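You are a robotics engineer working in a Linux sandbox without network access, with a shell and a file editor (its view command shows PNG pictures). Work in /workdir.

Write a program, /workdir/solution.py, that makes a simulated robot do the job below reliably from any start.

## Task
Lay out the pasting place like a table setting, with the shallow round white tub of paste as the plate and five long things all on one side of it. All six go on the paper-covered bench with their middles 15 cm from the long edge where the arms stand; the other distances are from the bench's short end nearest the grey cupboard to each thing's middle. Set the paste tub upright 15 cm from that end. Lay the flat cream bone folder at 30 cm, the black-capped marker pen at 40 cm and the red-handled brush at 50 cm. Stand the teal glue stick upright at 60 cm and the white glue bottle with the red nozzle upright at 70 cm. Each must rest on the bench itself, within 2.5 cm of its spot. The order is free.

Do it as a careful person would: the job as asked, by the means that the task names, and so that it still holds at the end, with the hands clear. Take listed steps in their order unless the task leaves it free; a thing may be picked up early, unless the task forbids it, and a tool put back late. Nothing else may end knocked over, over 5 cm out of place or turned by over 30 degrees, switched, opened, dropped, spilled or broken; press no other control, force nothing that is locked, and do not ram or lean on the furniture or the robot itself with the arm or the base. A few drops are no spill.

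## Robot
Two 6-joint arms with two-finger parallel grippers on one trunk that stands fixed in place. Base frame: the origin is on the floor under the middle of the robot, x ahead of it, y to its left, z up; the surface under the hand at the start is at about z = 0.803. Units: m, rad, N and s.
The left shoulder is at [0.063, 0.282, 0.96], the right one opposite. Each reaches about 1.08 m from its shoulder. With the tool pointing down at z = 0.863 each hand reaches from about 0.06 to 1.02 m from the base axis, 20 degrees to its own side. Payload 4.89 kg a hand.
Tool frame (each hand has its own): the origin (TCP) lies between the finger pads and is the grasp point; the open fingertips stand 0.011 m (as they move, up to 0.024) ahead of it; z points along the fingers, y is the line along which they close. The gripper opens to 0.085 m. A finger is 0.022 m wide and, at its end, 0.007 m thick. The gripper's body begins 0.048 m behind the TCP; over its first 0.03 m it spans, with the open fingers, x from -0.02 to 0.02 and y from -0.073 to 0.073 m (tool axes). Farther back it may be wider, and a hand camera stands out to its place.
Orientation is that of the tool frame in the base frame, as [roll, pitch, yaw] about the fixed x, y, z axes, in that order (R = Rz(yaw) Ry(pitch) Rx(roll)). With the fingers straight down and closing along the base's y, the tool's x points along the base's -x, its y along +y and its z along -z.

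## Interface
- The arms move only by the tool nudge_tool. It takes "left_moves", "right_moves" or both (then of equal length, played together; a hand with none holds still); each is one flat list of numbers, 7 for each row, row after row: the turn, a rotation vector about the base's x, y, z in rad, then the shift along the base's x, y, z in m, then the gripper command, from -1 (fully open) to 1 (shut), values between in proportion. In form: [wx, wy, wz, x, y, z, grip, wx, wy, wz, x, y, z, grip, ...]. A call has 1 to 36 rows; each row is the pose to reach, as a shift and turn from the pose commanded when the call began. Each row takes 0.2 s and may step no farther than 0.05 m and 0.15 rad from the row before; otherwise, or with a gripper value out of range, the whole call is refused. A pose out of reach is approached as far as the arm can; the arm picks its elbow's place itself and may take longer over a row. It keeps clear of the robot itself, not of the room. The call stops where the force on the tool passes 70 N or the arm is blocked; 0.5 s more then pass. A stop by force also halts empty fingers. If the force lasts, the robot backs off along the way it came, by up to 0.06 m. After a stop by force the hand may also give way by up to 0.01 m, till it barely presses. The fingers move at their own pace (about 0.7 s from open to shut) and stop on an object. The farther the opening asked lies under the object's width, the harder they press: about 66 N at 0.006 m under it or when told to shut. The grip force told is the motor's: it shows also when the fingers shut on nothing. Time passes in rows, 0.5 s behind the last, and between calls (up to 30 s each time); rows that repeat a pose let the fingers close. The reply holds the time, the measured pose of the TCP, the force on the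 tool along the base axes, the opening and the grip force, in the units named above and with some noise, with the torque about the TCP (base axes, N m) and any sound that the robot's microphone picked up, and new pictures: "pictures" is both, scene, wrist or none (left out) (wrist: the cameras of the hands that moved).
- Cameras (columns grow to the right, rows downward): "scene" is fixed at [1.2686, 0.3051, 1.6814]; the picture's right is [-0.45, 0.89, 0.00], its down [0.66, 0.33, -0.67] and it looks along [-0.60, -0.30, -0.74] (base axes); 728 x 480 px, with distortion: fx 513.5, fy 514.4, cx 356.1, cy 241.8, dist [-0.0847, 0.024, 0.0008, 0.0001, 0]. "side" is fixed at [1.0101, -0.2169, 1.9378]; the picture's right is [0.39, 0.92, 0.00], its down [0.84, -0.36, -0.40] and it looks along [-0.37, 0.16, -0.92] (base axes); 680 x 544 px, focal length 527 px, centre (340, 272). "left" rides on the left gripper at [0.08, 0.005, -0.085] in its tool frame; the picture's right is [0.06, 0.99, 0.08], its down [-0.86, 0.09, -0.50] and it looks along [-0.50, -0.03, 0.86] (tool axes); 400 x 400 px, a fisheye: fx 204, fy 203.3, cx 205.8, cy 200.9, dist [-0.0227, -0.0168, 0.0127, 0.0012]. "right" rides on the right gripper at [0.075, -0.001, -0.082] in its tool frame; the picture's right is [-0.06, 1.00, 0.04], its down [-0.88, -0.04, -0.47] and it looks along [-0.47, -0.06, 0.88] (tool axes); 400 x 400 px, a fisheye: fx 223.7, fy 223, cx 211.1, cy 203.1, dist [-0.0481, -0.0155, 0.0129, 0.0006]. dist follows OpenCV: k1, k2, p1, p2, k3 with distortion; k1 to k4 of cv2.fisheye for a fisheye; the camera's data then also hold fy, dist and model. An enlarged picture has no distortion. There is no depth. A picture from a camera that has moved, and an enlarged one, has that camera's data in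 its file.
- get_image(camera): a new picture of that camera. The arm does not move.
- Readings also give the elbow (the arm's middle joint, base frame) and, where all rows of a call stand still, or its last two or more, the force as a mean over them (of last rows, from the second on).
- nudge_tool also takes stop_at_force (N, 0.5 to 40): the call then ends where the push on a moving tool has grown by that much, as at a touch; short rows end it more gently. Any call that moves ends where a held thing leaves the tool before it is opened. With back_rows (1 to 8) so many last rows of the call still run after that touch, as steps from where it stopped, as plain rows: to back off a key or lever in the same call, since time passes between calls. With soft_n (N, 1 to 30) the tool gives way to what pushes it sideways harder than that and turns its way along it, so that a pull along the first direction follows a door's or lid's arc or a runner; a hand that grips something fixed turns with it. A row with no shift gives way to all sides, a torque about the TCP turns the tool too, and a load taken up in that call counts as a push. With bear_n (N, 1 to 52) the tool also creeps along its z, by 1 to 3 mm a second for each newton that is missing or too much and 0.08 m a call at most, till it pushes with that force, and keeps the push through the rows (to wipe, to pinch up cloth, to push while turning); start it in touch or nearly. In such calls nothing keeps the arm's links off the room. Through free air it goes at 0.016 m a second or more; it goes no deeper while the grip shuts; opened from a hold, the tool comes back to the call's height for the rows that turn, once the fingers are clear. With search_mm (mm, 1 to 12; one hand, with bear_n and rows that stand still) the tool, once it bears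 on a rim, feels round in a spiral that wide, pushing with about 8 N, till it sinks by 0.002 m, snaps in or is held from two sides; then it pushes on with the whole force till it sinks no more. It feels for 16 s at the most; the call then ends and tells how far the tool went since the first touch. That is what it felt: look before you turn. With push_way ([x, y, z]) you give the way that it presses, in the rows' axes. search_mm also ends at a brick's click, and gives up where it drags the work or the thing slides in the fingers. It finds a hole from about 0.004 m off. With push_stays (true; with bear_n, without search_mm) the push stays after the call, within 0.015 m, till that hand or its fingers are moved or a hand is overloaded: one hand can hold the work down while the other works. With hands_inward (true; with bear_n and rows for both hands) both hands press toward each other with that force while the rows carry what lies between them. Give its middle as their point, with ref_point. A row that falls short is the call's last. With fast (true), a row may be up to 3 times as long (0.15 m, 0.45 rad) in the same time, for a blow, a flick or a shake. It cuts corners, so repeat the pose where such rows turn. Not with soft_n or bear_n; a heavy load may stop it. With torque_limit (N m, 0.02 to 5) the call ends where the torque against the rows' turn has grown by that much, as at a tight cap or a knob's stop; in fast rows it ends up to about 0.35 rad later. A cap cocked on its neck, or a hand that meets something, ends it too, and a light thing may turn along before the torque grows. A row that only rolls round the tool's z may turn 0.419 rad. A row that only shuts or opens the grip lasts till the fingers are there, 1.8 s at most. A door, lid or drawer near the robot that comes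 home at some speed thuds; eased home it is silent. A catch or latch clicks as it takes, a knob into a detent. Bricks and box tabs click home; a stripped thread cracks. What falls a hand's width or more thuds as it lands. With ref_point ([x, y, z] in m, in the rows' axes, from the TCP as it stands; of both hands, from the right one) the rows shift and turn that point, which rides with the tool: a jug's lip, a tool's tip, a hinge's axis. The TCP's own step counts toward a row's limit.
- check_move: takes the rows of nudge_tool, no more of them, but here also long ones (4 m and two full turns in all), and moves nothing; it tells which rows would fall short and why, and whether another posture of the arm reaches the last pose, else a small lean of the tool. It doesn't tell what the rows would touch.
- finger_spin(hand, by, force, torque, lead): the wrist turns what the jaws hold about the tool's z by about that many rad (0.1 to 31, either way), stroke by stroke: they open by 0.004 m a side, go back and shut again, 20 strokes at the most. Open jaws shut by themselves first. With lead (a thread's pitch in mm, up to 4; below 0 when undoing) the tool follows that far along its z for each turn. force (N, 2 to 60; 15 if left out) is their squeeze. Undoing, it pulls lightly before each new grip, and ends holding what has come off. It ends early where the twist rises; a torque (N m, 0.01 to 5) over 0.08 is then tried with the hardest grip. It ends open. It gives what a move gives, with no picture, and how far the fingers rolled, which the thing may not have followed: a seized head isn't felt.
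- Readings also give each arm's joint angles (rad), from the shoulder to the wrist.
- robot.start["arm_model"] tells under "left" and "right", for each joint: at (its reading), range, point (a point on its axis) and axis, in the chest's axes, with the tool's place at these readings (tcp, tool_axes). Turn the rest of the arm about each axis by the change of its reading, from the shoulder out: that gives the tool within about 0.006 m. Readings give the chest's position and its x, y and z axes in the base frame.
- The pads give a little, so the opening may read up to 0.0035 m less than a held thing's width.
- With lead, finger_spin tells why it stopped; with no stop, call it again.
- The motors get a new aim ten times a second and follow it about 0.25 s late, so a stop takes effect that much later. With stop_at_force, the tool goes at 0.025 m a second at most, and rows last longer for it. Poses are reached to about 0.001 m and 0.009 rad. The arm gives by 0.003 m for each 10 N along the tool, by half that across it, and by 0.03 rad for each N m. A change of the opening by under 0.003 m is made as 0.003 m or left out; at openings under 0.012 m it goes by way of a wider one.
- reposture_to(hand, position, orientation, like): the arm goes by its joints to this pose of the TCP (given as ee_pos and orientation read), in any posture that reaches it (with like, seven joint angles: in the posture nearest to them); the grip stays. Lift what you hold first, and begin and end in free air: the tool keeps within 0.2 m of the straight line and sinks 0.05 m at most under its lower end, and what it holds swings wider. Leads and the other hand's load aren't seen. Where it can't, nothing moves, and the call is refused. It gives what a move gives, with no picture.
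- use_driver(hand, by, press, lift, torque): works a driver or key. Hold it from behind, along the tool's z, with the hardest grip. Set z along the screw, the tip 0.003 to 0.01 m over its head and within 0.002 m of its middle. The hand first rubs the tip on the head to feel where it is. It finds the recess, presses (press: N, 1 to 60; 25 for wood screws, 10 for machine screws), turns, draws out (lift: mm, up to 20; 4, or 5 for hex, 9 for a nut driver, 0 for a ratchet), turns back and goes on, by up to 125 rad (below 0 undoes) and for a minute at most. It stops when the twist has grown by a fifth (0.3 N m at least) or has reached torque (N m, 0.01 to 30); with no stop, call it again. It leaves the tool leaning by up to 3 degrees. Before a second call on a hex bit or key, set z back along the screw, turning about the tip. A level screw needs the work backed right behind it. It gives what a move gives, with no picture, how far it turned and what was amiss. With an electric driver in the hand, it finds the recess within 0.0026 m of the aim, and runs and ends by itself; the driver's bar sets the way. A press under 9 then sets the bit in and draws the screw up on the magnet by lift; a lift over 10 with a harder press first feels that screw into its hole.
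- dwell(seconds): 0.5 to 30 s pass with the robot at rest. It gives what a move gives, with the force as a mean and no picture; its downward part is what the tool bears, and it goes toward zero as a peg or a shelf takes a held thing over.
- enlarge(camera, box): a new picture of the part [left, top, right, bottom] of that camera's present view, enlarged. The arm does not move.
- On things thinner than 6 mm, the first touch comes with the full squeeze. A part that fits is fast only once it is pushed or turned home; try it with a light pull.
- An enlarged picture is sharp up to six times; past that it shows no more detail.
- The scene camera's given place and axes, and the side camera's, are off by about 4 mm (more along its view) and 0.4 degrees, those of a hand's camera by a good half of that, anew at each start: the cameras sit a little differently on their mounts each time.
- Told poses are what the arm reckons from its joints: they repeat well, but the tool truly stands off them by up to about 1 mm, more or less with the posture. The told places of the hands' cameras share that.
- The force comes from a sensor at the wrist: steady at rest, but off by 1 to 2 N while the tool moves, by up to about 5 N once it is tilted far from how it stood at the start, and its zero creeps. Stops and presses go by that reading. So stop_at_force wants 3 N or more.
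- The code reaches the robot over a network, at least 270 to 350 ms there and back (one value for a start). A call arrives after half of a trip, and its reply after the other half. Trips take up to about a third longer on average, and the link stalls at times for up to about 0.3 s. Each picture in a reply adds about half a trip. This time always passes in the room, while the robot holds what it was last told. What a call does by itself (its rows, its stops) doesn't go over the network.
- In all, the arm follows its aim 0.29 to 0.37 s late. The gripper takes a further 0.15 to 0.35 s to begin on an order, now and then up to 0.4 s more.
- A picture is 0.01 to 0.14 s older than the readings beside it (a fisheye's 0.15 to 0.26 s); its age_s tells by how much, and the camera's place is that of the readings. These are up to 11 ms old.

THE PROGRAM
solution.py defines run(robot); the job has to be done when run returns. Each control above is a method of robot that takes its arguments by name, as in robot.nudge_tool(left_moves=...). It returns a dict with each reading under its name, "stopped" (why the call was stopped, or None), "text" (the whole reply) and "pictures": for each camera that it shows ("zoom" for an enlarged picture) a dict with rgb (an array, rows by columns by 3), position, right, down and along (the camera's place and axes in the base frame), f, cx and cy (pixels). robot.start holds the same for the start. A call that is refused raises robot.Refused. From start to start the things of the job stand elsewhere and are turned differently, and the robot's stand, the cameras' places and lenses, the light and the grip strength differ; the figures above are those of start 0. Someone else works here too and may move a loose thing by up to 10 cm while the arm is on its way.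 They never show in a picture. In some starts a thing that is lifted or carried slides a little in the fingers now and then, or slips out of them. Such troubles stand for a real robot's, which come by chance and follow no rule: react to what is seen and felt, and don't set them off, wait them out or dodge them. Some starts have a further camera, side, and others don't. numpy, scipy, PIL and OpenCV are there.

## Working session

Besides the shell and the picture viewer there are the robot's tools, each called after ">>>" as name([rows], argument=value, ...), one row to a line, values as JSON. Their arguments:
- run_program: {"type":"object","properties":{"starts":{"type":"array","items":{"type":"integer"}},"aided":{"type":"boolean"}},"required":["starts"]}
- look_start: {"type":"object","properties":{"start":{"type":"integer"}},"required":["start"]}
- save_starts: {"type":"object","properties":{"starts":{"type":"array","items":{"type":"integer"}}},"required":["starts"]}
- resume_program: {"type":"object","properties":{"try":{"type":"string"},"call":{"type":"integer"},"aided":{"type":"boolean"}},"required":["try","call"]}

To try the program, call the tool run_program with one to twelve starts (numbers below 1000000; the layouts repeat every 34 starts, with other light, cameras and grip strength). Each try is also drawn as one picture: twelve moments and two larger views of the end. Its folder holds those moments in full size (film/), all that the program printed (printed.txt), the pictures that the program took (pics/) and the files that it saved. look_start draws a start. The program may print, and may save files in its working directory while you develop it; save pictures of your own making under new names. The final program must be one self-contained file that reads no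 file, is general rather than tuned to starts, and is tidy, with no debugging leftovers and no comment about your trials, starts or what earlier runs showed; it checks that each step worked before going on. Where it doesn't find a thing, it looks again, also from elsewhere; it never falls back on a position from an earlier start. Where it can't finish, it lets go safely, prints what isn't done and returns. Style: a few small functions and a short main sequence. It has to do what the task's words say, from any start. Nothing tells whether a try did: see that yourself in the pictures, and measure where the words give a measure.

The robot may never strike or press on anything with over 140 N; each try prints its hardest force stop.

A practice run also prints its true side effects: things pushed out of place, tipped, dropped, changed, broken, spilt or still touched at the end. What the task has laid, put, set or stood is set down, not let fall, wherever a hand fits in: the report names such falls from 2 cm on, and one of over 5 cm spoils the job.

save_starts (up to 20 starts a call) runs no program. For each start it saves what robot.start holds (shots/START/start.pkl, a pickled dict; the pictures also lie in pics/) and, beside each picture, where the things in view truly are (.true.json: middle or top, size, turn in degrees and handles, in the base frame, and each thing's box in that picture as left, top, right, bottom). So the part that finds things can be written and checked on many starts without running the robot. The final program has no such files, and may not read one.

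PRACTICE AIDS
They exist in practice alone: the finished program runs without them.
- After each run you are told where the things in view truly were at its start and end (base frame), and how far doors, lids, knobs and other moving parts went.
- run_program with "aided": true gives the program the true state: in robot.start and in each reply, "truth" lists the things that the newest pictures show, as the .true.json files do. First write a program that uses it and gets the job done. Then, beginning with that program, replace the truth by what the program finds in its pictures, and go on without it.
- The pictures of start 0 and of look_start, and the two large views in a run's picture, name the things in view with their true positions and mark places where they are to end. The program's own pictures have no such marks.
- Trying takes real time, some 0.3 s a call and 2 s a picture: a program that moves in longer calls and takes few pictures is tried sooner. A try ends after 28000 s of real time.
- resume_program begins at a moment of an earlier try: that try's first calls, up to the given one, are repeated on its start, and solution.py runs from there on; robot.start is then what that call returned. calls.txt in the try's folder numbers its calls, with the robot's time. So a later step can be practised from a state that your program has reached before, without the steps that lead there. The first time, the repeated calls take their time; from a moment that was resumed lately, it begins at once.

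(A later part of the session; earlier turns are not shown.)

>>> run_program(starts=[204,205,208,214,219,220,222,223,224,225,226,227])

```text
start 204: the program ran to its end; ended at 297 s after 134 calls; force stops 0; side effects: none; picture: runs/012_start204/film.png
truly, at the start (base frame, m): paste tub middle [0.798, 0.379, 0.823], turned 58.0 degrees; bare bench strip top [0.559, -0.114, 0.803], turned 87.0 degrees; bone folder middle [0.63, 0.075, 0.806], turned 177.0 degrees; marker pen middle [0.727, 0.005, 0.812], turned 72.0 degrees; paste brush middle [0.794, 0.145, 0.811], turned 173.0 degrees; glue stick middle [0.787, 0.093, 0.851], turned 167.0 degrees; glue bottle middle [0.608, -0.153, 0.89], turned 1.0 degrees; tape roll middle [0.824, -0.268, 0.875], turned to 0.0 degrees (shut 0.0, open 360.0); tape dispenser middle [0.855, -0.271, 0.85], turned -5.0 degrees; tape strip end middle [0.904, -0.275, 0.886], turned -5.0 degrees; tape strip middle [0.934, -0.278, 0.886], turned -5.0 degrees; masking tape roll middle [0.978, 0.361, 0.848], turned -168.0 degrees; masking tape roll middle [0.98, 0.36, 0.818], turned 162.0 degrees; blank wall middle [0.804, -0.446, 0.804], turned to 0.0 degrees (shut 0.0, open 90.0)
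truly, at the end (base frame, m): paste tub middle [0.611, 0.356, 0.823], turned 54.0 degrees; bare bench strip top [0.559, -0.114, 0.803], turned 87.0 degrees; bone folder middle [0.603, 0.204, 0.806], turned 176.0 degrees; marker pen middle [0.596, 0.103, 0.812], turned -3.0 degrees; paste brush middle [0.595, 0.005, 0.811], turned 176.0 degrees; glue stick middle [0.585, -0.096, 0.851], turned 134.0 degrees; glue bottle middle [0.58, -0.195, 0.89], turned 13.0 degrees
truly, parts that move: tape roll turns from 0 (shut) to 360 (open) degrees: 0 at the start, 0 to 0 on the way, 0 at the end; blank wall turns from 0 (shut) to 90 (open) degrees: 0 at the start, 0 to 0 on the way, 0 at the end; blank wall turns from 0 (shut) to 90 (open) degrees: 0 at the start, 0 to 0 on the way, 0 at the end; blank wall turns from 0 (shut) to 90 (open) degrees: 0 at the start, 0 to 0 on the way, 0 at the end; blank wall turns from 0 (shut) to 90 (open) degrees: 0 at the start, 0 to 0 on the way, 0 at the end; blank wall turns from 0 (shut) to 90 (open) degrees: 0 at the start, 0 to 0 on the way, 0 at the end
real 393 s ['All six things are in place.']

start 205: the program ran to its end; ended at 370 s after 164 calls; force stops 0; side effects: none; picture: runs/012_start205/film.png
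truly, at the start (base frame, m): paste tub middle [0.721, 0.365, 0.815], turned -152.0 degrees; bare bench strip top [0.549, -0.154, 0.795], turned 90.0 degrees; bone folder middle [0.779, -0.033, 0.798], turned 161.0 degrees; marker pen middle [0.873, -0.122, 0.804], turned 78.0 degrees; paste brush middle [0.816, 0.12, 0.803], turned 164.0 degrees; glue stick middle [0.666, -0.355, 0.843], turned 84.0 degrees; glue bottle middle [0.566, -0.506, 0.882], turned -166.0 degrees; tape roll middle [0.821, -0.295, 0.867], turned to 0.0 degrees (shut 0.0, open 360.0); tape dispenser middle [0.853, -0.296, 0.842], turned -2.0 degrees; tape strip end middle [0.902, -0.298, 0.877], turned -2.0 degrees; tape strip middle [0.932, -0.299, 0.878], turned -2.0 degrees; blank wall middle [0.713, -0.514, 0.796], turned to 0.0 degrees (shut 0.0, open 90.0)
truly, at the end (base frame, m): paste tub middle [0.577, 0.318, 0.815], turned -150.0 degrees; bare bench strip top [0.549, -0.154, 0.795], turned 90.0 degrees; bone folder middle [0.577, 0.166, 0.798], turned 179.0 degrees; marker pen middle [0.575, 0.065, 0.804], turned 0.0 degrees; paste brush middle [0.574, -0.034, 0.803], turned -180.0 degrees; glue stick middle [0.574, -0.135, 0.843], turned 99.0 degrees; glue bottle middle [0.573, -0.235, 0.882], turned -153.0 degrees
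truly, parts that move: tape roll turns from 0 (shut) to 360 (open) degrees: 0 at the start, 0 to 0 on the way, 0 at the end; blank wall turns from 0 (shut) to 90 (open) degrees: 0 at the start, 0 to 0 on the way, 0 at the end; blank wall turns from 0 (shut) to 90 (open) degrees: 0 at the start, 0 to 0 on the way, 0 at the end; blank wall turns from 0 (shut) to 90 (open) degrees: 0 at the start, 0 to 0 on the way, 0 at the end; blank wall turns from 0 (shut) to 90 (open) degrees: 0 at the start, 0 to 0 on the way, 0 at the end; blank wall turns from 0 (shut) to 90 (open) degrees: 0 at the start, 0 to 0 on the way, 0 at the end
real 494 s ['All six things are in place.']

start 208: the program ran to its end; ended at 324 s after 139 calls; force stops 0; side effects: none; picture: runs/012_start208/film.png
truly, at the start (base frame, m): paste tub middle [0.784, 0.336, 0.82], turned 72.0 degrees; bare bench strip top [0.56, -0.168, 0.8], turned 84.0 degrees; bone folder middle [0.665, 0.0, 0.803], turned 174.0 degrees; marker pen middle [0.636, -0.11, 0.809], turned 68.0 degrees; paste brush middle [0.844, 0.086, 0.808], turned 163.0 degrees; glue stick middle [0.88, -0.241, 0.848], turned -143.0 degrees; glue bottle middle [0.636, -0.484, 0.887], turned 53.0 degrees; masking tape roll middle [0.917, 0.308, 0.845], turned 91.0 degrees; masking tape roll middle [0.916, 0.306, 0.815], turned 61.0 degrees; tape roll middle [0.817, -0.335, 0.872], turned to 0.0 degrees (shut 0.0, open 360.0); tape dispenser middle [0.849, -0.34, 0.847], turned -8.0 degrees; tape strip end middle [0.897, -0.347, 0.882], turned -8.0 degrees; tape strip middle [0.927, -0.351, 0.883], turned -8.0 degrees
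truly, at the end (base frame, m): paste tub middle [0.634, 0.298, 0.82], turned 63.0 degrees; bare bench strip top [0.56, -0.168, 0.8], turned 84.0 degrees; bone folder middle [0.617, 0.148, 0.803], turned 174.0 degrees; marker pen middle [0.607, 0.046, 0.809], turned -6.0 degrees; paste brush middle [0.595, -0.052, 0.808], turned 174.0 degrees; glue stick middle [0.585, -0.151, 0.848], turned -74.0 degrees; glue bottle middle [0.577, -0.252, 0.887], turned 77.0 degrees
truly, parts that move: tape roll turns from 0 (shut) to 360 (open) degrees: 0 at the start, 0 to 0 on the way, 0 at the end; blank wall turns from 0 (shut) to 90 (open) degrees: 0 at the start, 0 to 0 on the way, 0 at the end; blank wall turns from 0 (shut) to 90 (open) degrees: 0 at the start, 0 to 0 on the way, 0 at the end; blank wall turns from 0 (shut) to 90 (open) degrees: 0 at the start, 0 to 0 on the way, 0 at the end; blank wall turns from 0 (shut) to 90 (open) degrees: 0 at the start, 0 to 0 on the way, 0 at the end; blank wall turns from 0 (shut) to 90 (open) degrees: 0 at the start, 0 to 0 on the way, 0 at the end
real 440 s ['All six things are in place.']

start 214: the program ran to its end; ended at 1029 s after 418 calls; force stops 0; side effects: none; picture: runs/012_start214/film.png
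truly, at the start (base frame, m): paste tub middle [0.682, 0.288, 0.827], turned -6.0 degrees; bare bench strip top [0.49, -0.141, 0.806], turned 83.0 degrees; bone folder middle [0.669, 0.044, 0.809], turned 164.0 degrees; marker pen middle [0.812, -0.074, 0.815], turned 67.0 degrees; paste brush middle [0.765, 0.128, 0.815], turned -171.0 degrees; glue stick middle [0.613, -0.216, 0.855], turned 147.0 degrees; glue bottle middle [0.401, -0.259, 0.894], turned -90.0 degrees; tape roll middle [0.745, -0.31, 0.879], turned to 0.0 degrees (shut 0.0, open 360.0); tape dispenser middle [0.776, -0.315, 0.854], turned -9.0 degrees; tape strip end middle [0.825, -0.322, 0.889], turned -9.0 degrees; blank wall middle [0.695, -0.403, 0.807], turned to 0.0 degrees (shut 0.0, open 90.0); tape strip middle [0.855, -0.327, 0.889], turned -9.0 degrees; greyboard blank middle [0.725, -0.462, 0.807], turned 117.0 degrees; blank wall middle [0.666, -0.493, 0.807], turned to 0.0 degrees (shut 0.0, open 90.0); masking tape roll middle [0.949, 0.351, 0.851], turned 112.0 degrees; blank wall middle [0.784, -0.432, 0.807], turned to 0.0 degrees (shut 0.0, open 90.0)
truly, at the end (base frame, m): paste tub middle [0.566, 0.322, 0.827], turned -15.0 degrees; bare bench strip top [0.49, -0.141, 0.806], turned 83.0 degrees; bone folder middle [0.55, 0.173, 0.809], turned 173.0 degrees; marker pen middle [0.539, 0.072, 0.815], turned -7.0 degrees; paste brush middle [0.527, -0.025, 0.815], turned 174.0 degrees; glue stick middle [0.516, -0.126, 0.855], turned 156.0 degrees; glue bottle middle [0.401, -0.259, 0.894], turned -90.0 degrees
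truly, parts that move: tape roll turns from 0 (shut) to 360 (open) degrees: 0 at the start, 0 to 0 on the way, 0 at the end; blank wall turns from 0 (shut) to 90 (open) degrees: 0 at the start, 0 to 0 on the way, 0 at the end; blank wall turns from 0 (shut) to 90 (open) degrees: 0 at the start, 0 to 0 on the way, 0 at the end; blank wall turns from 0 (shut) to 90 (open) degrees: 0 at the start, 0 to 0 on the way, 0 at the end; blank wall turns from 0 (shut) to 90 (open) degrees: 0 at the start, 0 to 0 on the way, 0 at the end; blank wall turns from 0 (shut) to 90 (open) degrees: 0 at the start, 0 to 0 on the way, 0 at the end
real 1165 s ['Not done: glue bottle (not in its place)']

start 219: the program ran to its end; ended at 341 s after 141 calls; force stops 0; side effects: none; picture: runs/012_start219/film.png
truly, at the start (base frame, m): paste tub middle [0.599, 0.136, 0.815], turned -106.0 degrees; bare bench strip top [0.56, -0.128, 0.795], turned 88.0 degrees; bone folder middle [0.818, -0.016, 0.798], turned 172.0 degrees; marker pen middle [0.939, -0.069, 0.804], turned 82.0 degrees; paste brush middle [0.838, 0.163, 0.804], turned -166.0 degrees; glue stick middle [0.73, 0.023, 0.844], turned -69.0 degrees; glue bottle middle [0.668, -0.225, 0.883], turned -72.0 degrees; tape roll middle [0.829, -0.275, 0.867], turned to 0.0 degrees (shut 0.0, open 360.0); tape dispenser middle [0.861, -0.277, 0.842], turned -4.0 degrees; blank wall middle [0.737, -0.411, 0.796], turned to 0.0 degrees (shut 0.0, open 90.0); tape strip end middle [0.91, -0.28, 0.878], turned -4.0 degrees; tape strip middle [0.94, -0.282, 0.878], turned -4.0 degrees; blank wall middle [0.83, -0.417, 0.796], turned to 0.0 degrees (shut 0.0, open 90.0); greyboard blank middle [0.781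, -0.461, 0.796], turned 41.0 degrees; blank wall middle [0.731, -0.504, 0.796], turned to 0.0 degrees (shut 0.0, open 90.0); blank wall middle [0.824, -0.51, 0.796], turned to 0.0 degrees (shut 0.0, open 90.0)
truly, at the end (base frame, m): paste tub middle [0.6, 0.343, 0.815], turned -93.0 degrees; bare bench strip top [0.56, -0.128, 0.795], turned 88.0 degrees; bone folder middle [0.594, 0.191, 0.798], turned 179.0 degrees; marker pen middle [0.588, 0.091, 0.804], turned -2.0 degrees; paste brush middle [0.587, -0.009, 0.804], turned 178.0 degrees; glue stick middle [0.585, -0.109, 0.844], turned -55.0 degrees; glue bottle middle [0.583, -0.209, 0.883], turned -73.0 degrees
truly, parts that move: tape roll turns from 0 (shut) to 360 (open) degrees: 0 at the start, 0 to 0 on the way, 0 at the end; blank wall turns from 0 (shut) to 90 (open) degrees: 0 at the start, 0 to 0 on the way, 0 at the end; blank wall turns from 0 (shut) to 90 (open) degrees: 0 at the start, 0 to 0 on the way, 0 at the end; blank wall turns from 0 (shut) to 90 (open) degrees: 0 at the start, 0 to 0 on the way, 0 at the end; blank wall turns from 0 (shut) to 90 (open) degrees: 0 at the start, 0 to 0 on the way, 0 at the end; blank wall turns from 0 (shut) to 90 (open) degrees: 0 at the start, 0 to 0 on the way, 0 at the end
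real 449 s ['All six things are in place.']

start 220: the program ran to its end; ended at 436 s after 200 calls; force stops 0; side effects: none; picture: runs/012_start220/film.png
truly, at the start (base frame, m): paste tub middle [0.657, 0.336, 0.825], turned -101.0 degrees; bare bench strip top [0.508, -0.084, 0.805], turned 87.0 degrees; bone folder middle [0.858, 0.06, 0.808], turned 166.0 degrees; marker pen middle [0.664, 0.048, 0.814], turned 75.0 degrees; paste brush middle [0.771, 0.216, 0.813], turned -169.0 degrees; glue stick middle [0.758, -0.017, 0.853], turned 167.0 degrees; glue bottle middle [0.454, -0.254, 0.892], turned 84.0 degrees; tape roll middle [0.773, -0.238, 0.877], turned to 0.0 degrees (shut 0.0, open 360.0); tape dispenser middle [0.804, -0.24, 0.852], turned -5.0 degrees; tape strip end middle [0.853, -0.245, 0.888], turned -5.0 degrees; blank wall middle [0.656, -0.395, 0.806], turned to 0.0 degrees (shut 0.0, open 90.0); tape strip middle [0.883, -0.248, 0.888], turned -5.0 degrees; masking tape roll middle [0.971, 0.392, 0.85], turned 101.0 degrees; masking tape roll middle [0.97, 0.39, 0.82], turned 71.0 degrees; blank wall middle [0.611, -0.477, 0.806], turned to 0.0 degrees (shut 0.0, open 90.0); greyboard blank middle [0.675, -0.459, 0.806], turned 106.0 degrees
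truly, at the end (base frame, m): paste tub middle [0.559, 0.384, 0.825], turned -105.0 degrees; bare bench strip top [0.508, -0.084, 0.805], turned 87.0 degrees; bone folder middle [0.551, 0.233, 0.808], turned 177.0 degrees; marker pen middle [0.543, 0.133, 0.814], turned -3.0 degrees; paste brush middle [0.537, 0.033, 0.813], turned 177.0 degrees; glue stick middle [0.534, -0.067, 0.853], turned 165.0 degrees; glue bottle middle [0.528, -0.166, 0.892], turned 96.0 degrees
truly, parts that move: tape roll turns from 0 (shut) to 360 (open) degrees: 0 at the start, 0 to 0 on the way, 0 at the end; blank wall turns from 0 (shut) to 90 (open) degrees: 0 at the start, 0 to 0 on the way, 0 at the end; blank wall turns from 0 (shut) to 90 (open) degrees: 0 at the start, 0 to 0 on the way, 0 at the end; blank wall turns from 0 (shut) to 90 (open) degrees: 0 at the start, 0 to 0 on the way, 0 at the end; blank wall turns from 0 (shut) to 90 (open) degrees: 0 at the start, 0 to 0 on the way, 0 at the end; blank wall turns from 0 (shut) to 90 (open) degrees: 0 at the start, 0 to 0 on the way, 0 at the end
real 570 s ['All six things are in place.']

start 222: the program ran to its end; ended at 518 s after 221 calls; force stops 0; side effects: none; picture: runs/012_start222/film.png
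truly, at the start (base frame, m): paste tub middle [0.684, 0.348, 0.823], turned 12.0 degrees; bare bench strip top [0.496, -0.127, 0.803], turned 86.0 degrees; bone folder middle [0.746, 0.07, 0.806], turned 160.0 degrees; marker pen middle [0.629, 0.001, 0.812], turned 68.0 degrees; paste brush middle [0.795, 0.216, 0.811], turned -174.0 degrees; glue stick middle [0.949, -0.32, 0.852], turned -151.0 degrees; glue bottle middle [0.588, -0.398, 0.891], turned 130.0 degrees; tape roll middle [0.759, -0.285, 0.875], turned to 0.0 degrees (shut 0.0, open 360.0); blank wall middle [0.687, -0.403, 0.804], turned to 0.0 degrees (shut 0.0, open 90.0); tape dispenser middle [0.791, -0.288, 0.85], turned -6.0 degrees; tape strip end middle [0.84, -0.293, 0.886], turned -6.0 degrees; blank wall middle [0.654, -0.491, 0.804], turned to 0.0 degrees (shut 0.0, open 90.0); greyboard blank middle [0.714, -0.463, 0.804], turned 114.0 degrees; tape strip middle [0.869, -0.296, 0.886], turned -6.0 degrees
truly, at the end (base frame, m): paste tub middle [0.555, 0.34, 0.823], turned 8.0 degrees; bare bench strip top [0.496, -0.127, 0.803], turned 86.0 degrees; bone folder middle [0.544, 0.19, 0.806], turned 176.0 degrees; marker pen middle [0.536, 0.088, 0.812], turned -4.0 degrees; paste brush middle [0.527, -0.01, 0.811], turned 176.0 degrees; glue stick middle [0.524, -0.109, 0.852], turned -110.0 degrees; glue bottle middle [0.517, -0.21, 0.891], turned 136.0 degrees
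truly, parts that move: tape roll turns from 0 (shut) to 360 (open) degrees: 0 at the start, 0 to 0 on the way, 0 at the end; blank wall turns from 0 (shut) to 90 (open) degrees: 0 at the start, 0 to 0 on the way, 0 at the end; blank wall turns from 0 (shut) to 90 (open) degrees: 0 at the start, 0 to 0 on the way, 0 at the end; blank wall turns from 0 (shut) to 90 (open) degrees: 0 at the start, 0 to 0 on the way, 0 at the end; blank wall turns from 0 (shut) to 90 (open) degrees: 0 at the start, 0 to 0 on the way, 0 at the end; blank wall turns from 0 (shut) to 90 (open) degrees: 0 at the start, 0 to 0 on the way, 0 at the end; kitchen scale tare button slides from 0 (shut) to 2 (open) mm: -0 at the start, -0 to -0 on the way, -0 at the end
real 673 s ['All six things are in place.']

start 223: the program ran to its end; ended at 355 s after 139 calls; force stops 0; side effects: none; picture: runs/012_start223/film.png
truly, at the start (base frame, m): paste tub middle [0.839, 0.363, 0.814], turned -93.0 degrees; bare bench strip top [0.541, -0.086, 0.794], turned 93.0 degrees; bone folder middle [0.898, 0.152, 0.797], turned 174.0 degrees; marker pen middle [0.819, -0.047, 0.803], turned 100.0 degrees; paste brush middle [0.749, 0.228, 0.802], turned -177.0 degrees; glue stick middle [0.997, -0.225, 0.842], turned 20.0 degrees; glue bottle middle [0.678, -0.345, 0.881], turned 55.0 degrees; tape roll middle [0.82, -0.212, 0.866], turned to 0.0 degrees (shut 0.0, open 360.0); masking tape roll middle [1.001, 0.404, 0.839], turned -157.0 degrees; tape dispenser middle [0.852, -0.212, 0.841], turned 1.0 degrees; masking tape roll middle [1.003, 0.403, 0.809], turned 173.0 degrees
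truly, at the end (base frame, m): paste tub middle [0.545, 0.386, 0.814], turned -91.0 degrees; bare bench strip top [0.541, -0.086, 0.794], turned 93.0 degrees; bone folder middle [0.551, 0.235, 0.797], turned -178.0 degrees; marker pen middle [0.552, 0.137, 0.803], turned -178.0 degrees; paste brush middle [0.558, 0.035, 0.802], turned -177.0 degrees; glue stick middle [0.564, -0.065, 0.842], turned 23.0 degrees; glue bottle middle [0.569, -0.166, 0.881], turned 58.0 degrees
truly, parts that move: tape roll turns from 0 (shut) to 360 (open) degrees: 0 at the start, 0 to 0 on the way, 0 at the end; blank wall turns from 0 (shut) to 90 (open) degrees: 0 at the start, 0 to 0 on the way, 0 at the end; blank wall turns from 0 (shut) to 90 (open) degrees: 0 at the start, 0 to 0 on the way, 0 at the end; blank wall turns from 0 (shut) to 90 (open) degrees: 0 at the start, 0 to 0 on the way, 0 at the end; blank wall turns from 0 (shut) to 90 (open) degrees: 0 at the start, 0 to 0 on the way, 0 at the end; blank wall turns from 0 (shut) to 90 (open) degrees: 0 at the start, 0 to 0 on the way, 0 at the end
real 485 s ['All six things are in place.']

start 224: the program ran to its end; ended at 323 s after 140 calls; force stops 0; side effects: none; picture: runs/012_start224/film.png
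truly, at the start (base frame, m): paste tub middle [0.686, 0.321, 0.816], turned -85.0 degrees; bare bench strip top [0.579, -0.075, 0.796], turned 93.0 degrees; bone folder middle [0.998, 0.048, 0.799], turned -164.0 degrees; marker pen middle [0.863, -0.05, 0.805], turned 98.0 degrees; paste brush middle [0.796, 0.158, 0.804], turned -175.0 degrees; glue stick middle [0.617, -0.19, 0.844], turned -74.0 degrees; glue bottle middle [0.546, -0.268, 0.883], turned 10.0 degrees; tape roll middle [0.858, -0.201, 0.868], turned to 0.0 degrees (shut 0.0, open 360.0); tape dispenser middle [0.89, -0.201, 0.843], turned 1.0 degrees; tape strip end middle [0.939, -0.201, 0.879], turned 1.0 degrees; tape strip middle [0.969, -0.2, 0.879], turned 1.0 degrees; blank wall middle [0.773, -0.409, 0.797], turned to 0.0 degrees (shut 0.0, open 90.0); greyboard blank middle [0.804, -0.467, 0.797], turned 28.0 degrees; blank wall middle [0.862, -0.436, 0.797], turned to 0.0 degrees (shut 0.0, open 90.0); blank wall middle [0.746, -0.498, 0.797], turned to 0.0 degrees (shut 0.0, open 90.0); masking tape roll middle [0.886, 0.433, 0.841], turned -161.0 degrees
truly, at the end (base frame, m): paste tub middle [0.581, 0.397, 0.816], turned -85.0 degrees; bare bench strip top [0.579, -0.075, 0.796], turned 93.0 degrees; bone folder middle [0.584, 0.246, 0.799], turned -177.0 degrees; marker pen middle [0.593, 0.146, 0.805], turned 3.0 degrees; paste brush middle [0.596, 0.047, 0.804], turned -177.0 degrees; glue stick middle [0.6, -0.053, 0.844], turned -72.0 degrees; glue bottle middle [0.606, -0.153, 0.883], turned 13.0 degrees
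truly, parts that move: tape roll turns from 0 (shut) to 360 (open) degrees: 0 at the start, 0 to 0 on the way, 0 at the end; blank wall turns from 0 (shut) to 90 (open) degrees: 0 at the start, 0 to 0 on the way, 0 at the end; blank wall turns from 0 (shut) to 90 (open) degrees: 0 at the start, 0 to 0 on the way, 0 at the end; blank wall turns from 0 (shut) to 90 (open) degrees: 0 at the start, 0 to 0 on the way, 0 at the end; blank wall turns from 0 (shut) to 90 (open) degrees: 0 at the start, 0 to 0 on the way, 0 at the end; blank wall turns from 0 (shut) to 90 (open) degrees: 0 at the start, 0 to 0 on the way, 0 at the end
real 435 s ['All six things are in place.']

start 225: the program ran to its end; ended at 414 s after 174 calls; force stops 0; side effects: none; picture: runs/012_start225/film.png
truly, at the start (base frame, m): paste tub middle [0.769, 0.356, 0.822], turned 32.0 degrees; bare bench strip top [0.482, -0.101, 0.802], turned 86.0 degrees; bone folder middle [0.962, 0.015, 0.805], turned -175.0 degrees; marker pen middle [0.821, -0.104, 0.811], turned 101.0 degrees; paste brush middle [0.888, 0.101, 0.81], turned -173.0 degrees; glue stick middle [0.873, -0.127, 0.85], turned 90.0 degrees; glue bottle middle [0.489, -0.207, 0.889], turned 172.0 degrees; tape roll middle [0.744, -0.258, 0.874], turned to 0.0 degrees (shut 0.0, open 360.0); blank wall middle [0.645, -0.367, 0.803], turned to 0.0 degrees (shut 0.0, open 90.0); tape dispenser middle [0.776, -0.262, 0.849], turned -6.0 degrees; tape strip end middle [0.825, -0.267, 0.884], turned -6.0 degrees; tape strip middle [0.855, -0.27, 0.885], turned -6.0 degrees; blank wall middle [0.738, -0.376, 0.803], turned to 0.0 degrees (shut 0.0, open 90.0); greyboard blank middle [0.687, -0.418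, 0.803], turned 39.0 degrees; blank wall middle [0.635, -0.459, 0.803], turned to 0.0 degrees (shut 0.0, open 90.0); blank wall middle [0.728, -0.469, 0.803], turned to 0.0 degrees (shut 0.0, open 90.0)
truly, at the end (base frame, m): paste tub middle [0.542, 0.367, 0.822], turned 28.0 degrees; bare bench strip top [0.482, -0.101, 0.802], turned 86.0 degrees; bone folder middle [0.526, 0.217, 0.805], turned 176.0 degrees; marker pen middle [0.523, 0.116, 0.811], turned -4.0 degrees; paste brush middle [0.514, 0.017, 0.81], turned 175.0 degrees; glue stick middle [0.507, -0.082, 0.85], turned 101.0 degrees; glue bottle middle [0.502, -0.183, 0.889], turned -177.0 degrees; grey cord middle [0.525, -0.751, 0.804]
truly, parts that move: tape roll turns from 0 (shut) to 360 (open) degrees: 0 at the start, 0 to 0 on the way, 0 at the end; blank wall turns from 0 (shut) to 90 (open) degrees: 0 at the start, 0 to 0 on the way, 0 at the end; blank wall turns from 0 (shut) to 90 (open) degrees: 0 at the start, 0 to 0 on the way, 0 at the end; blank wall turns from 0 (shut) to 90 (open) degrees: 0 at the start, 0 to 0 on the way, 0 at the end; blank wall turns from 0 (shut) to 90 (open) degrees: 0 at the start, 0 to 0 on the way, 0 at the end; blank wall turns from 0 (shut) to 90 (open) degrees: 0 at the start, 0 to 0 on the way, 0 at the end
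real 566 s ['All six things are in place.']

start 226: the program ran to its end; ended at 455 s after 203 calls; force stops 0; side effects: none; picture: runs/012_start226/film.png
truly, at the start (base frame, m): paste tub middle [0.695, 0.545, 0.83], turned -163.0 degrees; bare bench strip top [0.549, -0.019, 0.809], turned 96.0 degrees; bone folder middle [0.671, 0.122, 0.812], turned -156.0 degrees; marker pen middle [0.842, 0.013, 0.818], turned 100.0 degrees; paste brush middle [0.757, 0.201, 0.818], turned 174.0 degrees; glue stick middle [0.787, -0.025, 0.858], turned 84.0 degrees; glue bottle middle [0.686, -0.374, 0.897], turned -167.0 degrees; blank wall middle [0.725, -0.257, 0.81], turned to 0.0 degrees (shut 0.0, open 90.0); tape roll middle [0.834, -0.131, 0.881], turned to 0.0 degrees (shut 0.0, open 360.0); blank wall middle [0.738, -0.35, 0.81], turned to 0.0 degrees (shut 0.0, open 90.0); greyboard blank middle [0.778, -0.298, 0.81], turned 143.0 degrees; blank wall middle [0.818, -0.245, 0.81], turned to 0.0 degrees (shut 0.0, open 90.0); tape dispenser middle [0.866, -0.129, 0.856], turned 4.0 degrees; tape strip end middle [0.915, -0.126, 0.892], turned 4.0 degrees; blank wall middle [0.83, -0.338, 0.81], turned to 0.0 degrees (shut 0.0, open 90.0); tape strip middle [0.945, -0.124, 0.892], turned 4.0 degrees
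truly, at the end (base frame, m): paste tub middle [0.528, 0.452, 0.83], turned -160.0 degrees; bare bench strip top [0.549, -0.019, 0.809], turned 96.0 degrees; bone folder middle [0.544, 0.302, 0.812], turned -175.0 degrees; marker pen middle [0.55, 0.204, 0.818], turned -174.0 degrees; paste brush middle [0.561, 0.102, 0.818], turned -173.0 degrees; glue stick middle [0.571, 0.005, 0.858], turned 74.0 degrees; glue bottle middle [0.581, -0.094, 0.897], turned -147.0 degrees
truly, parts that move: blank wall turns from 0 (shut) to 90 (open) degrees: 0 at the start, 0 to 0 on the way, 0 at the end; tape roll turns from 0 (shut) to 360 (open) degrees: 0 at the start, 0 to 0 on the way, 0 at the end; blank wall turns from 0 (shut) to 90 (open) degrees: 0 at the start, 0 to 0 on the way, 0 at the end; blank wall turns from 0 (shut) to 90 (open) degrees: 0 at the start, 0 to 0 on the way, 0 at the end; blank wall turns from 0 (shut) to 90 (open) degrees: 0 at the start, 0 to 0 on the way, 0 at the end; blank wall turns from 0 (shut) to 90 (open) degrees: 0 at the start, 0 to 0 on the way, 0 at the end
real 591 s ['All six things are in place.']

start 227: the program ran to its end; ended at 344 s after 142 calls; force stops 0; side effects: none; picture: runs/012_start227/film.png
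truly, at the start (base frame, m): paste tub middle [0.743, 0.537, 0.814], turned -39.0 degrees; bare bench strip top [0.569, -0.035, 0.794], turned 93.0 degrees; bone folder middle [0.965, 0.141, 0.797], turned 167.0 degrees; marker pen middle [0.895, -0.009, 0.803], turned 97.0 degrees; paste brush middle [0.782, 0.2, 0.802], turned -176.0 degrees; glue stick middle [0.806, 0.005, 0.843], turned -91.0 degrees; glue bottle middle [0.671, -0.231, 0.882], turned 124.0 degrees; masking tape roll middle [0.952, 0.485, 0.839], turned 114.0 degrees
truly, at the end (base frame, m): paste tub middle [0.565, 0.434, 0.814], turned -37.0 degrees; bare bench strip top [0.569, -0.035, 0.794], turned 93.0 degrees; bone folder middle [0.574, 0.285, 0.797], turned -176.0 degrees; marker pen middle [0.571, 0.186, 0.803], turned -176.0 degrees; paste brush middle [0.584, 0.085, 0.802], turned -177.0 degrees; glue stick middle [0.593, -0.015, 0.843], turned -103.0 degrees; glue bottle middle [0.599, -0.114, 0.882], turned 127.0 degrees
truly, parts that move: tape roll turns from 0 (shut) to 360 (open) degrees: 0 at the start, 0 to 0 on the way, 0 at the end; blank wall turns from 0 (shut) to 90 (open) degrees: 0 at the start, 0 to 0 on the way, 0 at the end; blank wall turns from 0 (shut) to 90 (open) degrees: 0 at the start, 0 to 0 on the way, 0 at the end; blank wall turns from 0 (shut) to 90 (open) degrees: 0 at the start, 0 to 0 on the way, 0 at the end; blank wall turns from 0 (shut) to 90 (open) degrees: 0 at the start, 0 to 0 on the way, 0 at the end; blank wall turns from 0 (shut) to 90 (open) degrees: 0 at the start, 0 to 0 on the way, 0 at the end
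real 468 s ['All six things are in place.']
```

```bash
cd /workdir; cut -c1-220 runs/012_start214/trace.txt | head -60; echo; grep -H "Looking\|STOP" runs/012_start2*/trace.txt | grep -v start214 | cut -c1-200; grep -ho "lift 0\.[0-9]*" runs/012_*/trace.txt | sort | uniq -c
```

```text
cameras ['scene', 'side']
    survey | tub 0.74(0.681,0.286) | folder 0.83(0.669,0.043) | pen 0.77(0.810,-0.074) | brush 0.78(0.767,0.128) | stick 0.81(0.614,-0.217) | bottle_LYING 0.71(0.337,-0.306) cpu 12.1 call 20
goto paste tub left cost 1.49 grip (0, 0.0535, 0.036) open 0.023 [ 0.667  0.341  0.861  0.262  0.    -0.15 ] [ 0.56   0.378  0.861  0.148  0.    -0.15 ] cpu 1.1
    paste tub | tub 0.73(0.681,0.287) | folder 0.72(0.667,0.043) | pen 0.75(0.810,-0.077) | brush 0.74(0.765,0.127) | stick 0.81(0.613,-0.216) | bottle_LYING 0.77(0.336,-0.307) cpu 0.8 call 23
PLAN paste tub left cost 0.67 grip (0, 0.0535, 0.036) open 0.023 [ 0.667  0.341  0.861  0.262  0.    -0.15 ] [ 0.56   0.378  0.861  0.148  0.    -0.15 ] cpu 0.8
    near paste tub | tub 0.62(0.681,0.286) | folder 0.71(0.668,0.043) | pen 0.75(0.810,-0.077) | brush 0.75(0.765,0.127) | stick 0.81(0.613,-0.216) | bottle_LYING 0.77(0.336,-0.306) cpu 0.8 call 27
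  lift 0.015 legs 1 cpu 0.0 pick dz -0.0001 w 0.0038 set dz 0.0147 w 0.0000
    paste tub | tub 0.70(0.565,0.321) | folder 0.71(0.668,0.043) | pen 0.75(0.810,-0.078) | brush 0.75(0.766,0.127) | stick 0.81(0.613,-0.217) | bottle_LYING 0.77(0.337,-0.307) cpu 0.8 call 35
goto bone folder left cost 2.00 grip (-0.02, 0, 0.003) open 0.051 [ 0.687  0.037  0.833 -0.279  0.     0.   ] [ 0.571  0.171  0.833 -0.114  0.     0.   ] cpu 0.8
    bone folder | tub 0.66(0.567,0.321) | folder 0.83(0.669,0.043) | pen 0.73(0.810,-0.077) | brush 0.70(0.766,0.127) | stick 0.80(0.613,-0.217) | bottle_LYING 0.77(0.336,-0.307) cpu 0.8 call 38
PLAN bone folder left cost 1.12 grip (-0.02, 0, 0.003) open 0.051 [ 0.689  0.038  0.833 -0.279  0.     0.   ] [ 0.571  0.171  0.833 -0.114  0.     0.   ] cpu 0.6
    near bone folder | tub 0.68(0.566,0.321) | folder 0.72(0.669,0.043) | pen 0.75(0.810,-0.077) | brush 0.50(0.765,0.127) | stick 0.81(0.613,-0.217) | bottle_LYING 0.77(0.336,-0.307) cpu 0.8 call 42
  lift 0.015 legs 2 cpu 0.1 pick dz -0.0016 w 0.0206 set dz -0.0015 w 0.0206
    bone folder | tub 0.69(0.566,0.320) | folder 0.84(0.550,0.173) | pen 0.75(0.810,-0.077) | brush 0.68(0.765,0.128) | stick 0.80(0.613,-0.216) | bottle_LYING 0.77(0.337,-0.306) cpu 0.7 call 52
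goto paste brush left cost 1.69 grip (-0.033, 0, 0.008) open 0.052 [0.798 0.132 0.833 0.14  0.    0.   ] [ 0.561 -0.029  0.833 -0.114  0.     0.   ] cpu 1.1
    paste brush | tub 0.23(0.661,0.378) | folder 0.26(0.659,0.231) | pen 0.75(0.810,-0.077) | brush 0.82(0.767,0.128) | stick 0.80(0.613,-0.217) | bottle_LYING 0.77(0.337,-0.307) cpu 0.8 call 55
PLAN paste brush left cost 0.87 grip (-0.033, 0, 0.008) open 0.052 [0.8   0.132 0.833 0.14  0.    0.   ] [ 0.561 -0.029  0.833 -0.114  0.     0.   ] cpu 1.0
    near paste brush | tub 0.19(0.581,0.424) | folder 0.17(0.458,0.068) | pen 0.75(0.810,-0.078) | brush 0.58(0.768,0.128) | stick 0.81(0.613,-0.217) | bottle_LYING 0.77(0.336,-0.307) cpu 0.8 call 59
  lift 0.015 legs 1 cpu 0.1 pick dz -0.0022 w 0.0245 set dz -0.0021 w 0.0245
    paste brush | tub 0.66(0.566,0.321) | folder 0.69(0.548,0.173) | pen 0.75(0.810,-0.077) | brush 0.79(0.529,-0.026) | stick 0.80(0.613,-0.217) | bottle_LYING 0.77(0.336,-0.307) cpu 0.8 call 69
goto marker pen right cost 2.08 grip (0, 0, 0.009) open 0.047 [ 0.81  -0.077  0.833  1.152  0.     0.   ] [ 0.539  0.074  0.833 -0.114  0.     0.   ] cpu 1.2
    marker pen | tub 0.60(0.566,0.320) | folder 0.73(0.548,0.172) | pen 0.82(0.812,-0.073) | brush 0.73(0.528,-0.025) | stick_LYING 0.13(0.500,-0.208) | bottle_LYING 0.66(0.337,-0.304) cpu 0.8 call 73
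PLAN marker pen right cost 1.12 grip (0, 0, 0.009) open 0.047 [ 0.812 -0.073  0.833  1.169  0.     0.   ] [ 0.539  0.074  0.833 -0.114  0.     0.   ] cpu 0.4
    near marker pen | tub 0.63(0.566,0.320) | folder 0.73(0.548,0.172) | pen 0.71(0.812,-0.072) | brush 0.72(0.528,-0.026) | stick_LYING 0.12(0.499,-0.143) | bottle_LYING 0.76(0.338,-0.306) cpu 0.7 call 77
  lift 0.015 legs 2 cpu 0.2 pick dz -0.0016 w 0.0164 set dz -0.0015 w 0.0164
    marker pen | tub 0.64(0.566,0.320) | folder 0.84(0.549,0.174) | pen 0.82(0.539,0.073) | brush 0.74(0.529,-0.026) | stick 0.80(0.613,-0.216) | bottle_LYING 0.51(0.357,-0.295) cpu 0.8 call 87
goto glue stick right cost 1.45 grip (0, 0, 0.07) open 0.054 [ 0.613 -0.216  0.886 -0.     0.     0.   ] [ 0.517 -0.125  0.886  0.148  0.     0.   ] cpu 0.3
    glue stick | tub 0.65(0.566,0.320) | folder 0.71(0.548,0.172) | pen 0.76(0.535,0.073) | brush 0.75(0.528,-0.026) | stick 0.81(0.614,-0.216) | bottle_LYING 0.70(0.336,-0.305) cpu 0.8 call 90
PLAN glue stick right cost 0.64 grip (0, 0, 0.07) open 0.054 [ 0.614 -0.216  0.886  0.     0.     0.   ] [ 0.517 -0.125  0.886  0.148  0.     0.   ] cpu 0.2
    near glue stick | tub 0.65(0.566,0.320) | folder 0.73(0.549,0.172) | pen 0.76(0.535,0.074) | brush 0.73(0.528,-0.025) | stick 0.84(0.613,-0.215) | bottle_LYING 0.50(0.352,-0.284) cpu 0.8 call 94
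  lift 0.015 legs 1 cpu 0.1 pick dz -0.0007 w 0.0248 set dz -0.0005 w 0.0248
    glue stick | tub 0.64(0.566,0.320) | folder 0.72(0.548,0.172) | pen 0.73(0.534,0.074) | brush 0.76(0.529,-0.026) | stick 0.79(0.517,-0.126) | bottle_LYING 0.29(0.415,-0.185) cpu 0.8 call 102
goto glue bottle left cost 2.86 grip (-0.005, 0, 0.027) open 0.085 [ 0.338 -0.304  0.839  0.628 -0.6    0.   ] [ 0.508 -0.22   0.893  0.933  0.971  0.   ] cpu 0.3
Looking again: the left hand did not arrive (out of reach).
    survey | tub 0.75(0.566,0.321) | folder 0.81(0.550,0.171) | pen 0.80(0.538,0.073) | brush 0.77(0.528,-0.026) | stick 0.83(0.516,-0.125) | bottle_LYING 0.71(0.337,-0.306) cpu 9.6 call 124
goto glue bottle left cost 2.86 grip (-0.005, 0, 0.027) open 0.085 [ 0.339 -0.305  0.839  0.628 -0.6    0.   ] [ 0.508 -0.22   0.893  0.933  0.971  0.   ] cpu 0.4
Looking again: the left hand did not arrive (out of reach).
    survey | tub 0.75(0.566,0.321) | folder 0.82(0.550,0.171) | pen 0.80(0.538,0.073) | brush 0.77(0.528,-0.026) | stick 0.83(0.516,-0.125) | bottle_LYING 0.71(0.336,-0.306) cpu 9.4 call 145
goto glue bottle left cost 2.86 grip (-0.005, 0, 0.027) open 0.085 [ 0.338 -0.305  0.839  0.628 -0.6    0.   ] [ 0.508 -0.22   0.893  0.933  0.971  0.   ] cpu 0.3
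Looking again: the left hand did not arrive (out of reach).
    survey | tub 0.76(0.566,0.321) | folder 0.81(0.550,0.172) | pen 0.80(0.538,0.074) | brush 0.77(0.528,-0.026) | stick 0.83(0.516,-0.125) | bottle_LYING 0.71(0.337,-0.306) cpu 8.9 call 166
goto glue bottle left cost 2.86 grip (-0.005, 0, 0.027) open 0.085 [ 0.338 -0.305  0.839  0.628 -0.6    0.   ] [ 0.508 -0.22   0.893  0.933  0.971  0.   ] cpu 0.3
Looking again: the left hand did not arrive (out of reach).
    survey | tub 0.75(0.566,0.321) | folder 0.81(0.550,0.171) | pen 0.80(0.538,0.073) | brush 0.77(0.528,-0.026) | stick 0.83(0.516,-0.125) | bottle_LYING 0.71(0.337,-0.306) cpu 9.3 call 187
goto glue bottle left cost 2.86 grip (-0.005, 0, 0.027) open 0.085 [ 0.338 -0.305  0.839  0.628 -0.6    0.   ] [ 0.508 -0.22   0.893  0.933  0.971  0.   ] cpu 0.3
Looking again: the left hand did not arrive (out of reach).
    survey | tub 0.75(0.566,0.321) | folder 0.82(0.550,0.171) | pen 0.80(0.538,0.074) | brush 0.77(0.528,-0.026) | stick 0.83(0.516,-0.125) | bottle_LYING 0.70(0.336,-0.306) cpu 9.6 call 208
goto glue bottle left cost 2.86 grip (-0.005, 0, 0.027) open 0.085 [ 0.338 -0.305  0.839  0.628 -0.6    0.   ] [ 0.508 -0.22   0.893  0.933  0.971  0.   ] cpu 0.3
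Looking again: the left hand did not arrive (out of reach).
    survey | tub 0.75(0.566,0.321) | folder 0.82(0.550,0.171) | pen 0.80(0.538,0.074) | brush 0.77(0.528,-0.026) | stick 0.83(0.516,-0.125) | bottle_LYING 0.71(0.337,-0.306) cpu 10.2 call 229
goto glue bottle left cost 2.86 grip (-0.005, 0, 0.027) open 0.085 [ 0.338 -0.305  0.839  0.628 -0.6    0.   ] [ 0.508 -0.22   0.893  0.933  0.971  0.   ] cpu 0.3
Looking again: the left hand did not arrive (out of reach).
    survey | tub 0.75(0.566,0.321) | folder 0.82(0.550,0.171) | pen 0.80(0.538,0.073) | brush 0.77(0.528,-0.026) | stick 0.83(0.516,-0.125) | bottle_LYING 0.70(0.337,-0.306) cpu 9.9 call 250
goto glue bottle left cost 2.86 grip (-0.005, 0, 0.027) open 0.085 [ 0.339 -0.305  0.839  0.628 -0.6    0.   ] [ 0.508 -0.22   0.893  0.933  0.971  0.   ] cpu 0.3
Looking again: the left hand did not arrive (out of reach).
    survey | tub 0.75(0.566,0.321) | folder 0.81(0.550,0.171) | pen 0.80(0.538,0.073) | brush 0.77(0.528,-0.026) | stick 0.83(0.516,-0.125) | bottle_LYING 0.71(0.337,-0.306) cpu 9.9 call 271
goto glue bottle left cost 2.86 grip (-0.005, 0, 0.027) open 0.085 [ 0.339 -0.305  0.839  0.628 -0.6    0.   ] [ 0.508 -0.22   0.893  0.933  0.971  0.   ] cpu 0.3
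Looking again: the left hand did not arrive (out of reach).
    survey | tub 0.75(0.566,0.321) | folder 0.82(0.550,0.171) | pen 0.80(0.538,0.073) | brush 0.77(0.529,-0.026) | stick 0.83(0.516,-0.125) | bottle_LYING 0.70(0.337,-0.306) cpu 10.1 call 292
goto glue bottle left cost 2.86 grip (-0.005, 0, 0.027) open 0.085 [ 0.339 -0.305  0.839  0.628 -0.6    0.   ] [ 0.508 -0.22   0.893  0.933  0.971  0.   ] cpu 0.4

runs/012_start204/trace.txt:  lift 0.015 legs 2 cpu 0.2 pick dz -0.0010 w 0.0240 STOP 112 stopped in row 18 (left hand): the held thing left the tool; the commanded pose is now the measured one
runs/012_start204/trace.txt:Looking again: the paste brush slipped out of the fingers.
runs/012_start205/trace.txt:Looking again: something is in the way of the paste tub.
runs/012_start220/trace.txt:Looking again: the paste tub has moved.
runs/012_start220/trace.txt:  lift 0.015 legs 2 cpu 0.6 pick dz -0.0011 w 0.0239 STOP 110 stopped in row 6 (left hand): the held thing left the tool; the commanded pose is now the measured one
runs/012_start220/trace.txt:Looking again: the paste brush slipped out of the fingers.
runs/012_start222/trace.txt:  lift 0.015 legs 2 cpu 0.3 pick dz -0.0027 w 0.0245 STOP 82 stopped in row 10 (left hand): the held thing left the tool; the commanded pose is now the measured one
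runs/012_start222/trace.txt:Looking again: the paste brush slipped out of the fingers.
runs/012_start222/trace.txt:  lift 0.015 legs 2 cpu 0.2 pick dz -0.0027 w 0.0240 STOP 115 stopped in row 18 (left hand): the held thing left the tool; the commanded pose is now the measured one
runs/012_start222/trace.txt:Looking again: the paste brush slipped out of the fingers.
runs/012_start225/trace.txt:  lift 0.015 legs 1 cpu 0.1 pick dz -0.0002 w 0.0512 STOP 46 stopped in row 21 (left hand): the held thing left the tool; the commanded pose is now the measured one
runs/012_start225/trace.txt:Looking again: the paste brush slipped out of the fingers.
runs/012_start226/trace.txt:  lift 0.015 legs 2 cpu 0.1 pick dz -0.0005 w 0.0212 STOP 46 stopped in row 12 (left hand): the held thing left the tool; the commanded pose is now the measured one
runs/012_start226/trace.txt:Looking again: the bone folder slipped out of the fingers.
runs/012_start226/trace.txt:  lift 0.015 legs 1 cpu 0.0 pick dz -0.0004 w 0.0212 STOP 79 stopped in row 9 (left hand): the held thing left the tool; the commanded pose is now the measured one
runs/012_start226/trace.txt:Looking again: the bone folder slipped out of the fingers.
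     75 lift 0.015
      2 lift 0.035
      1 lift 0.040
```

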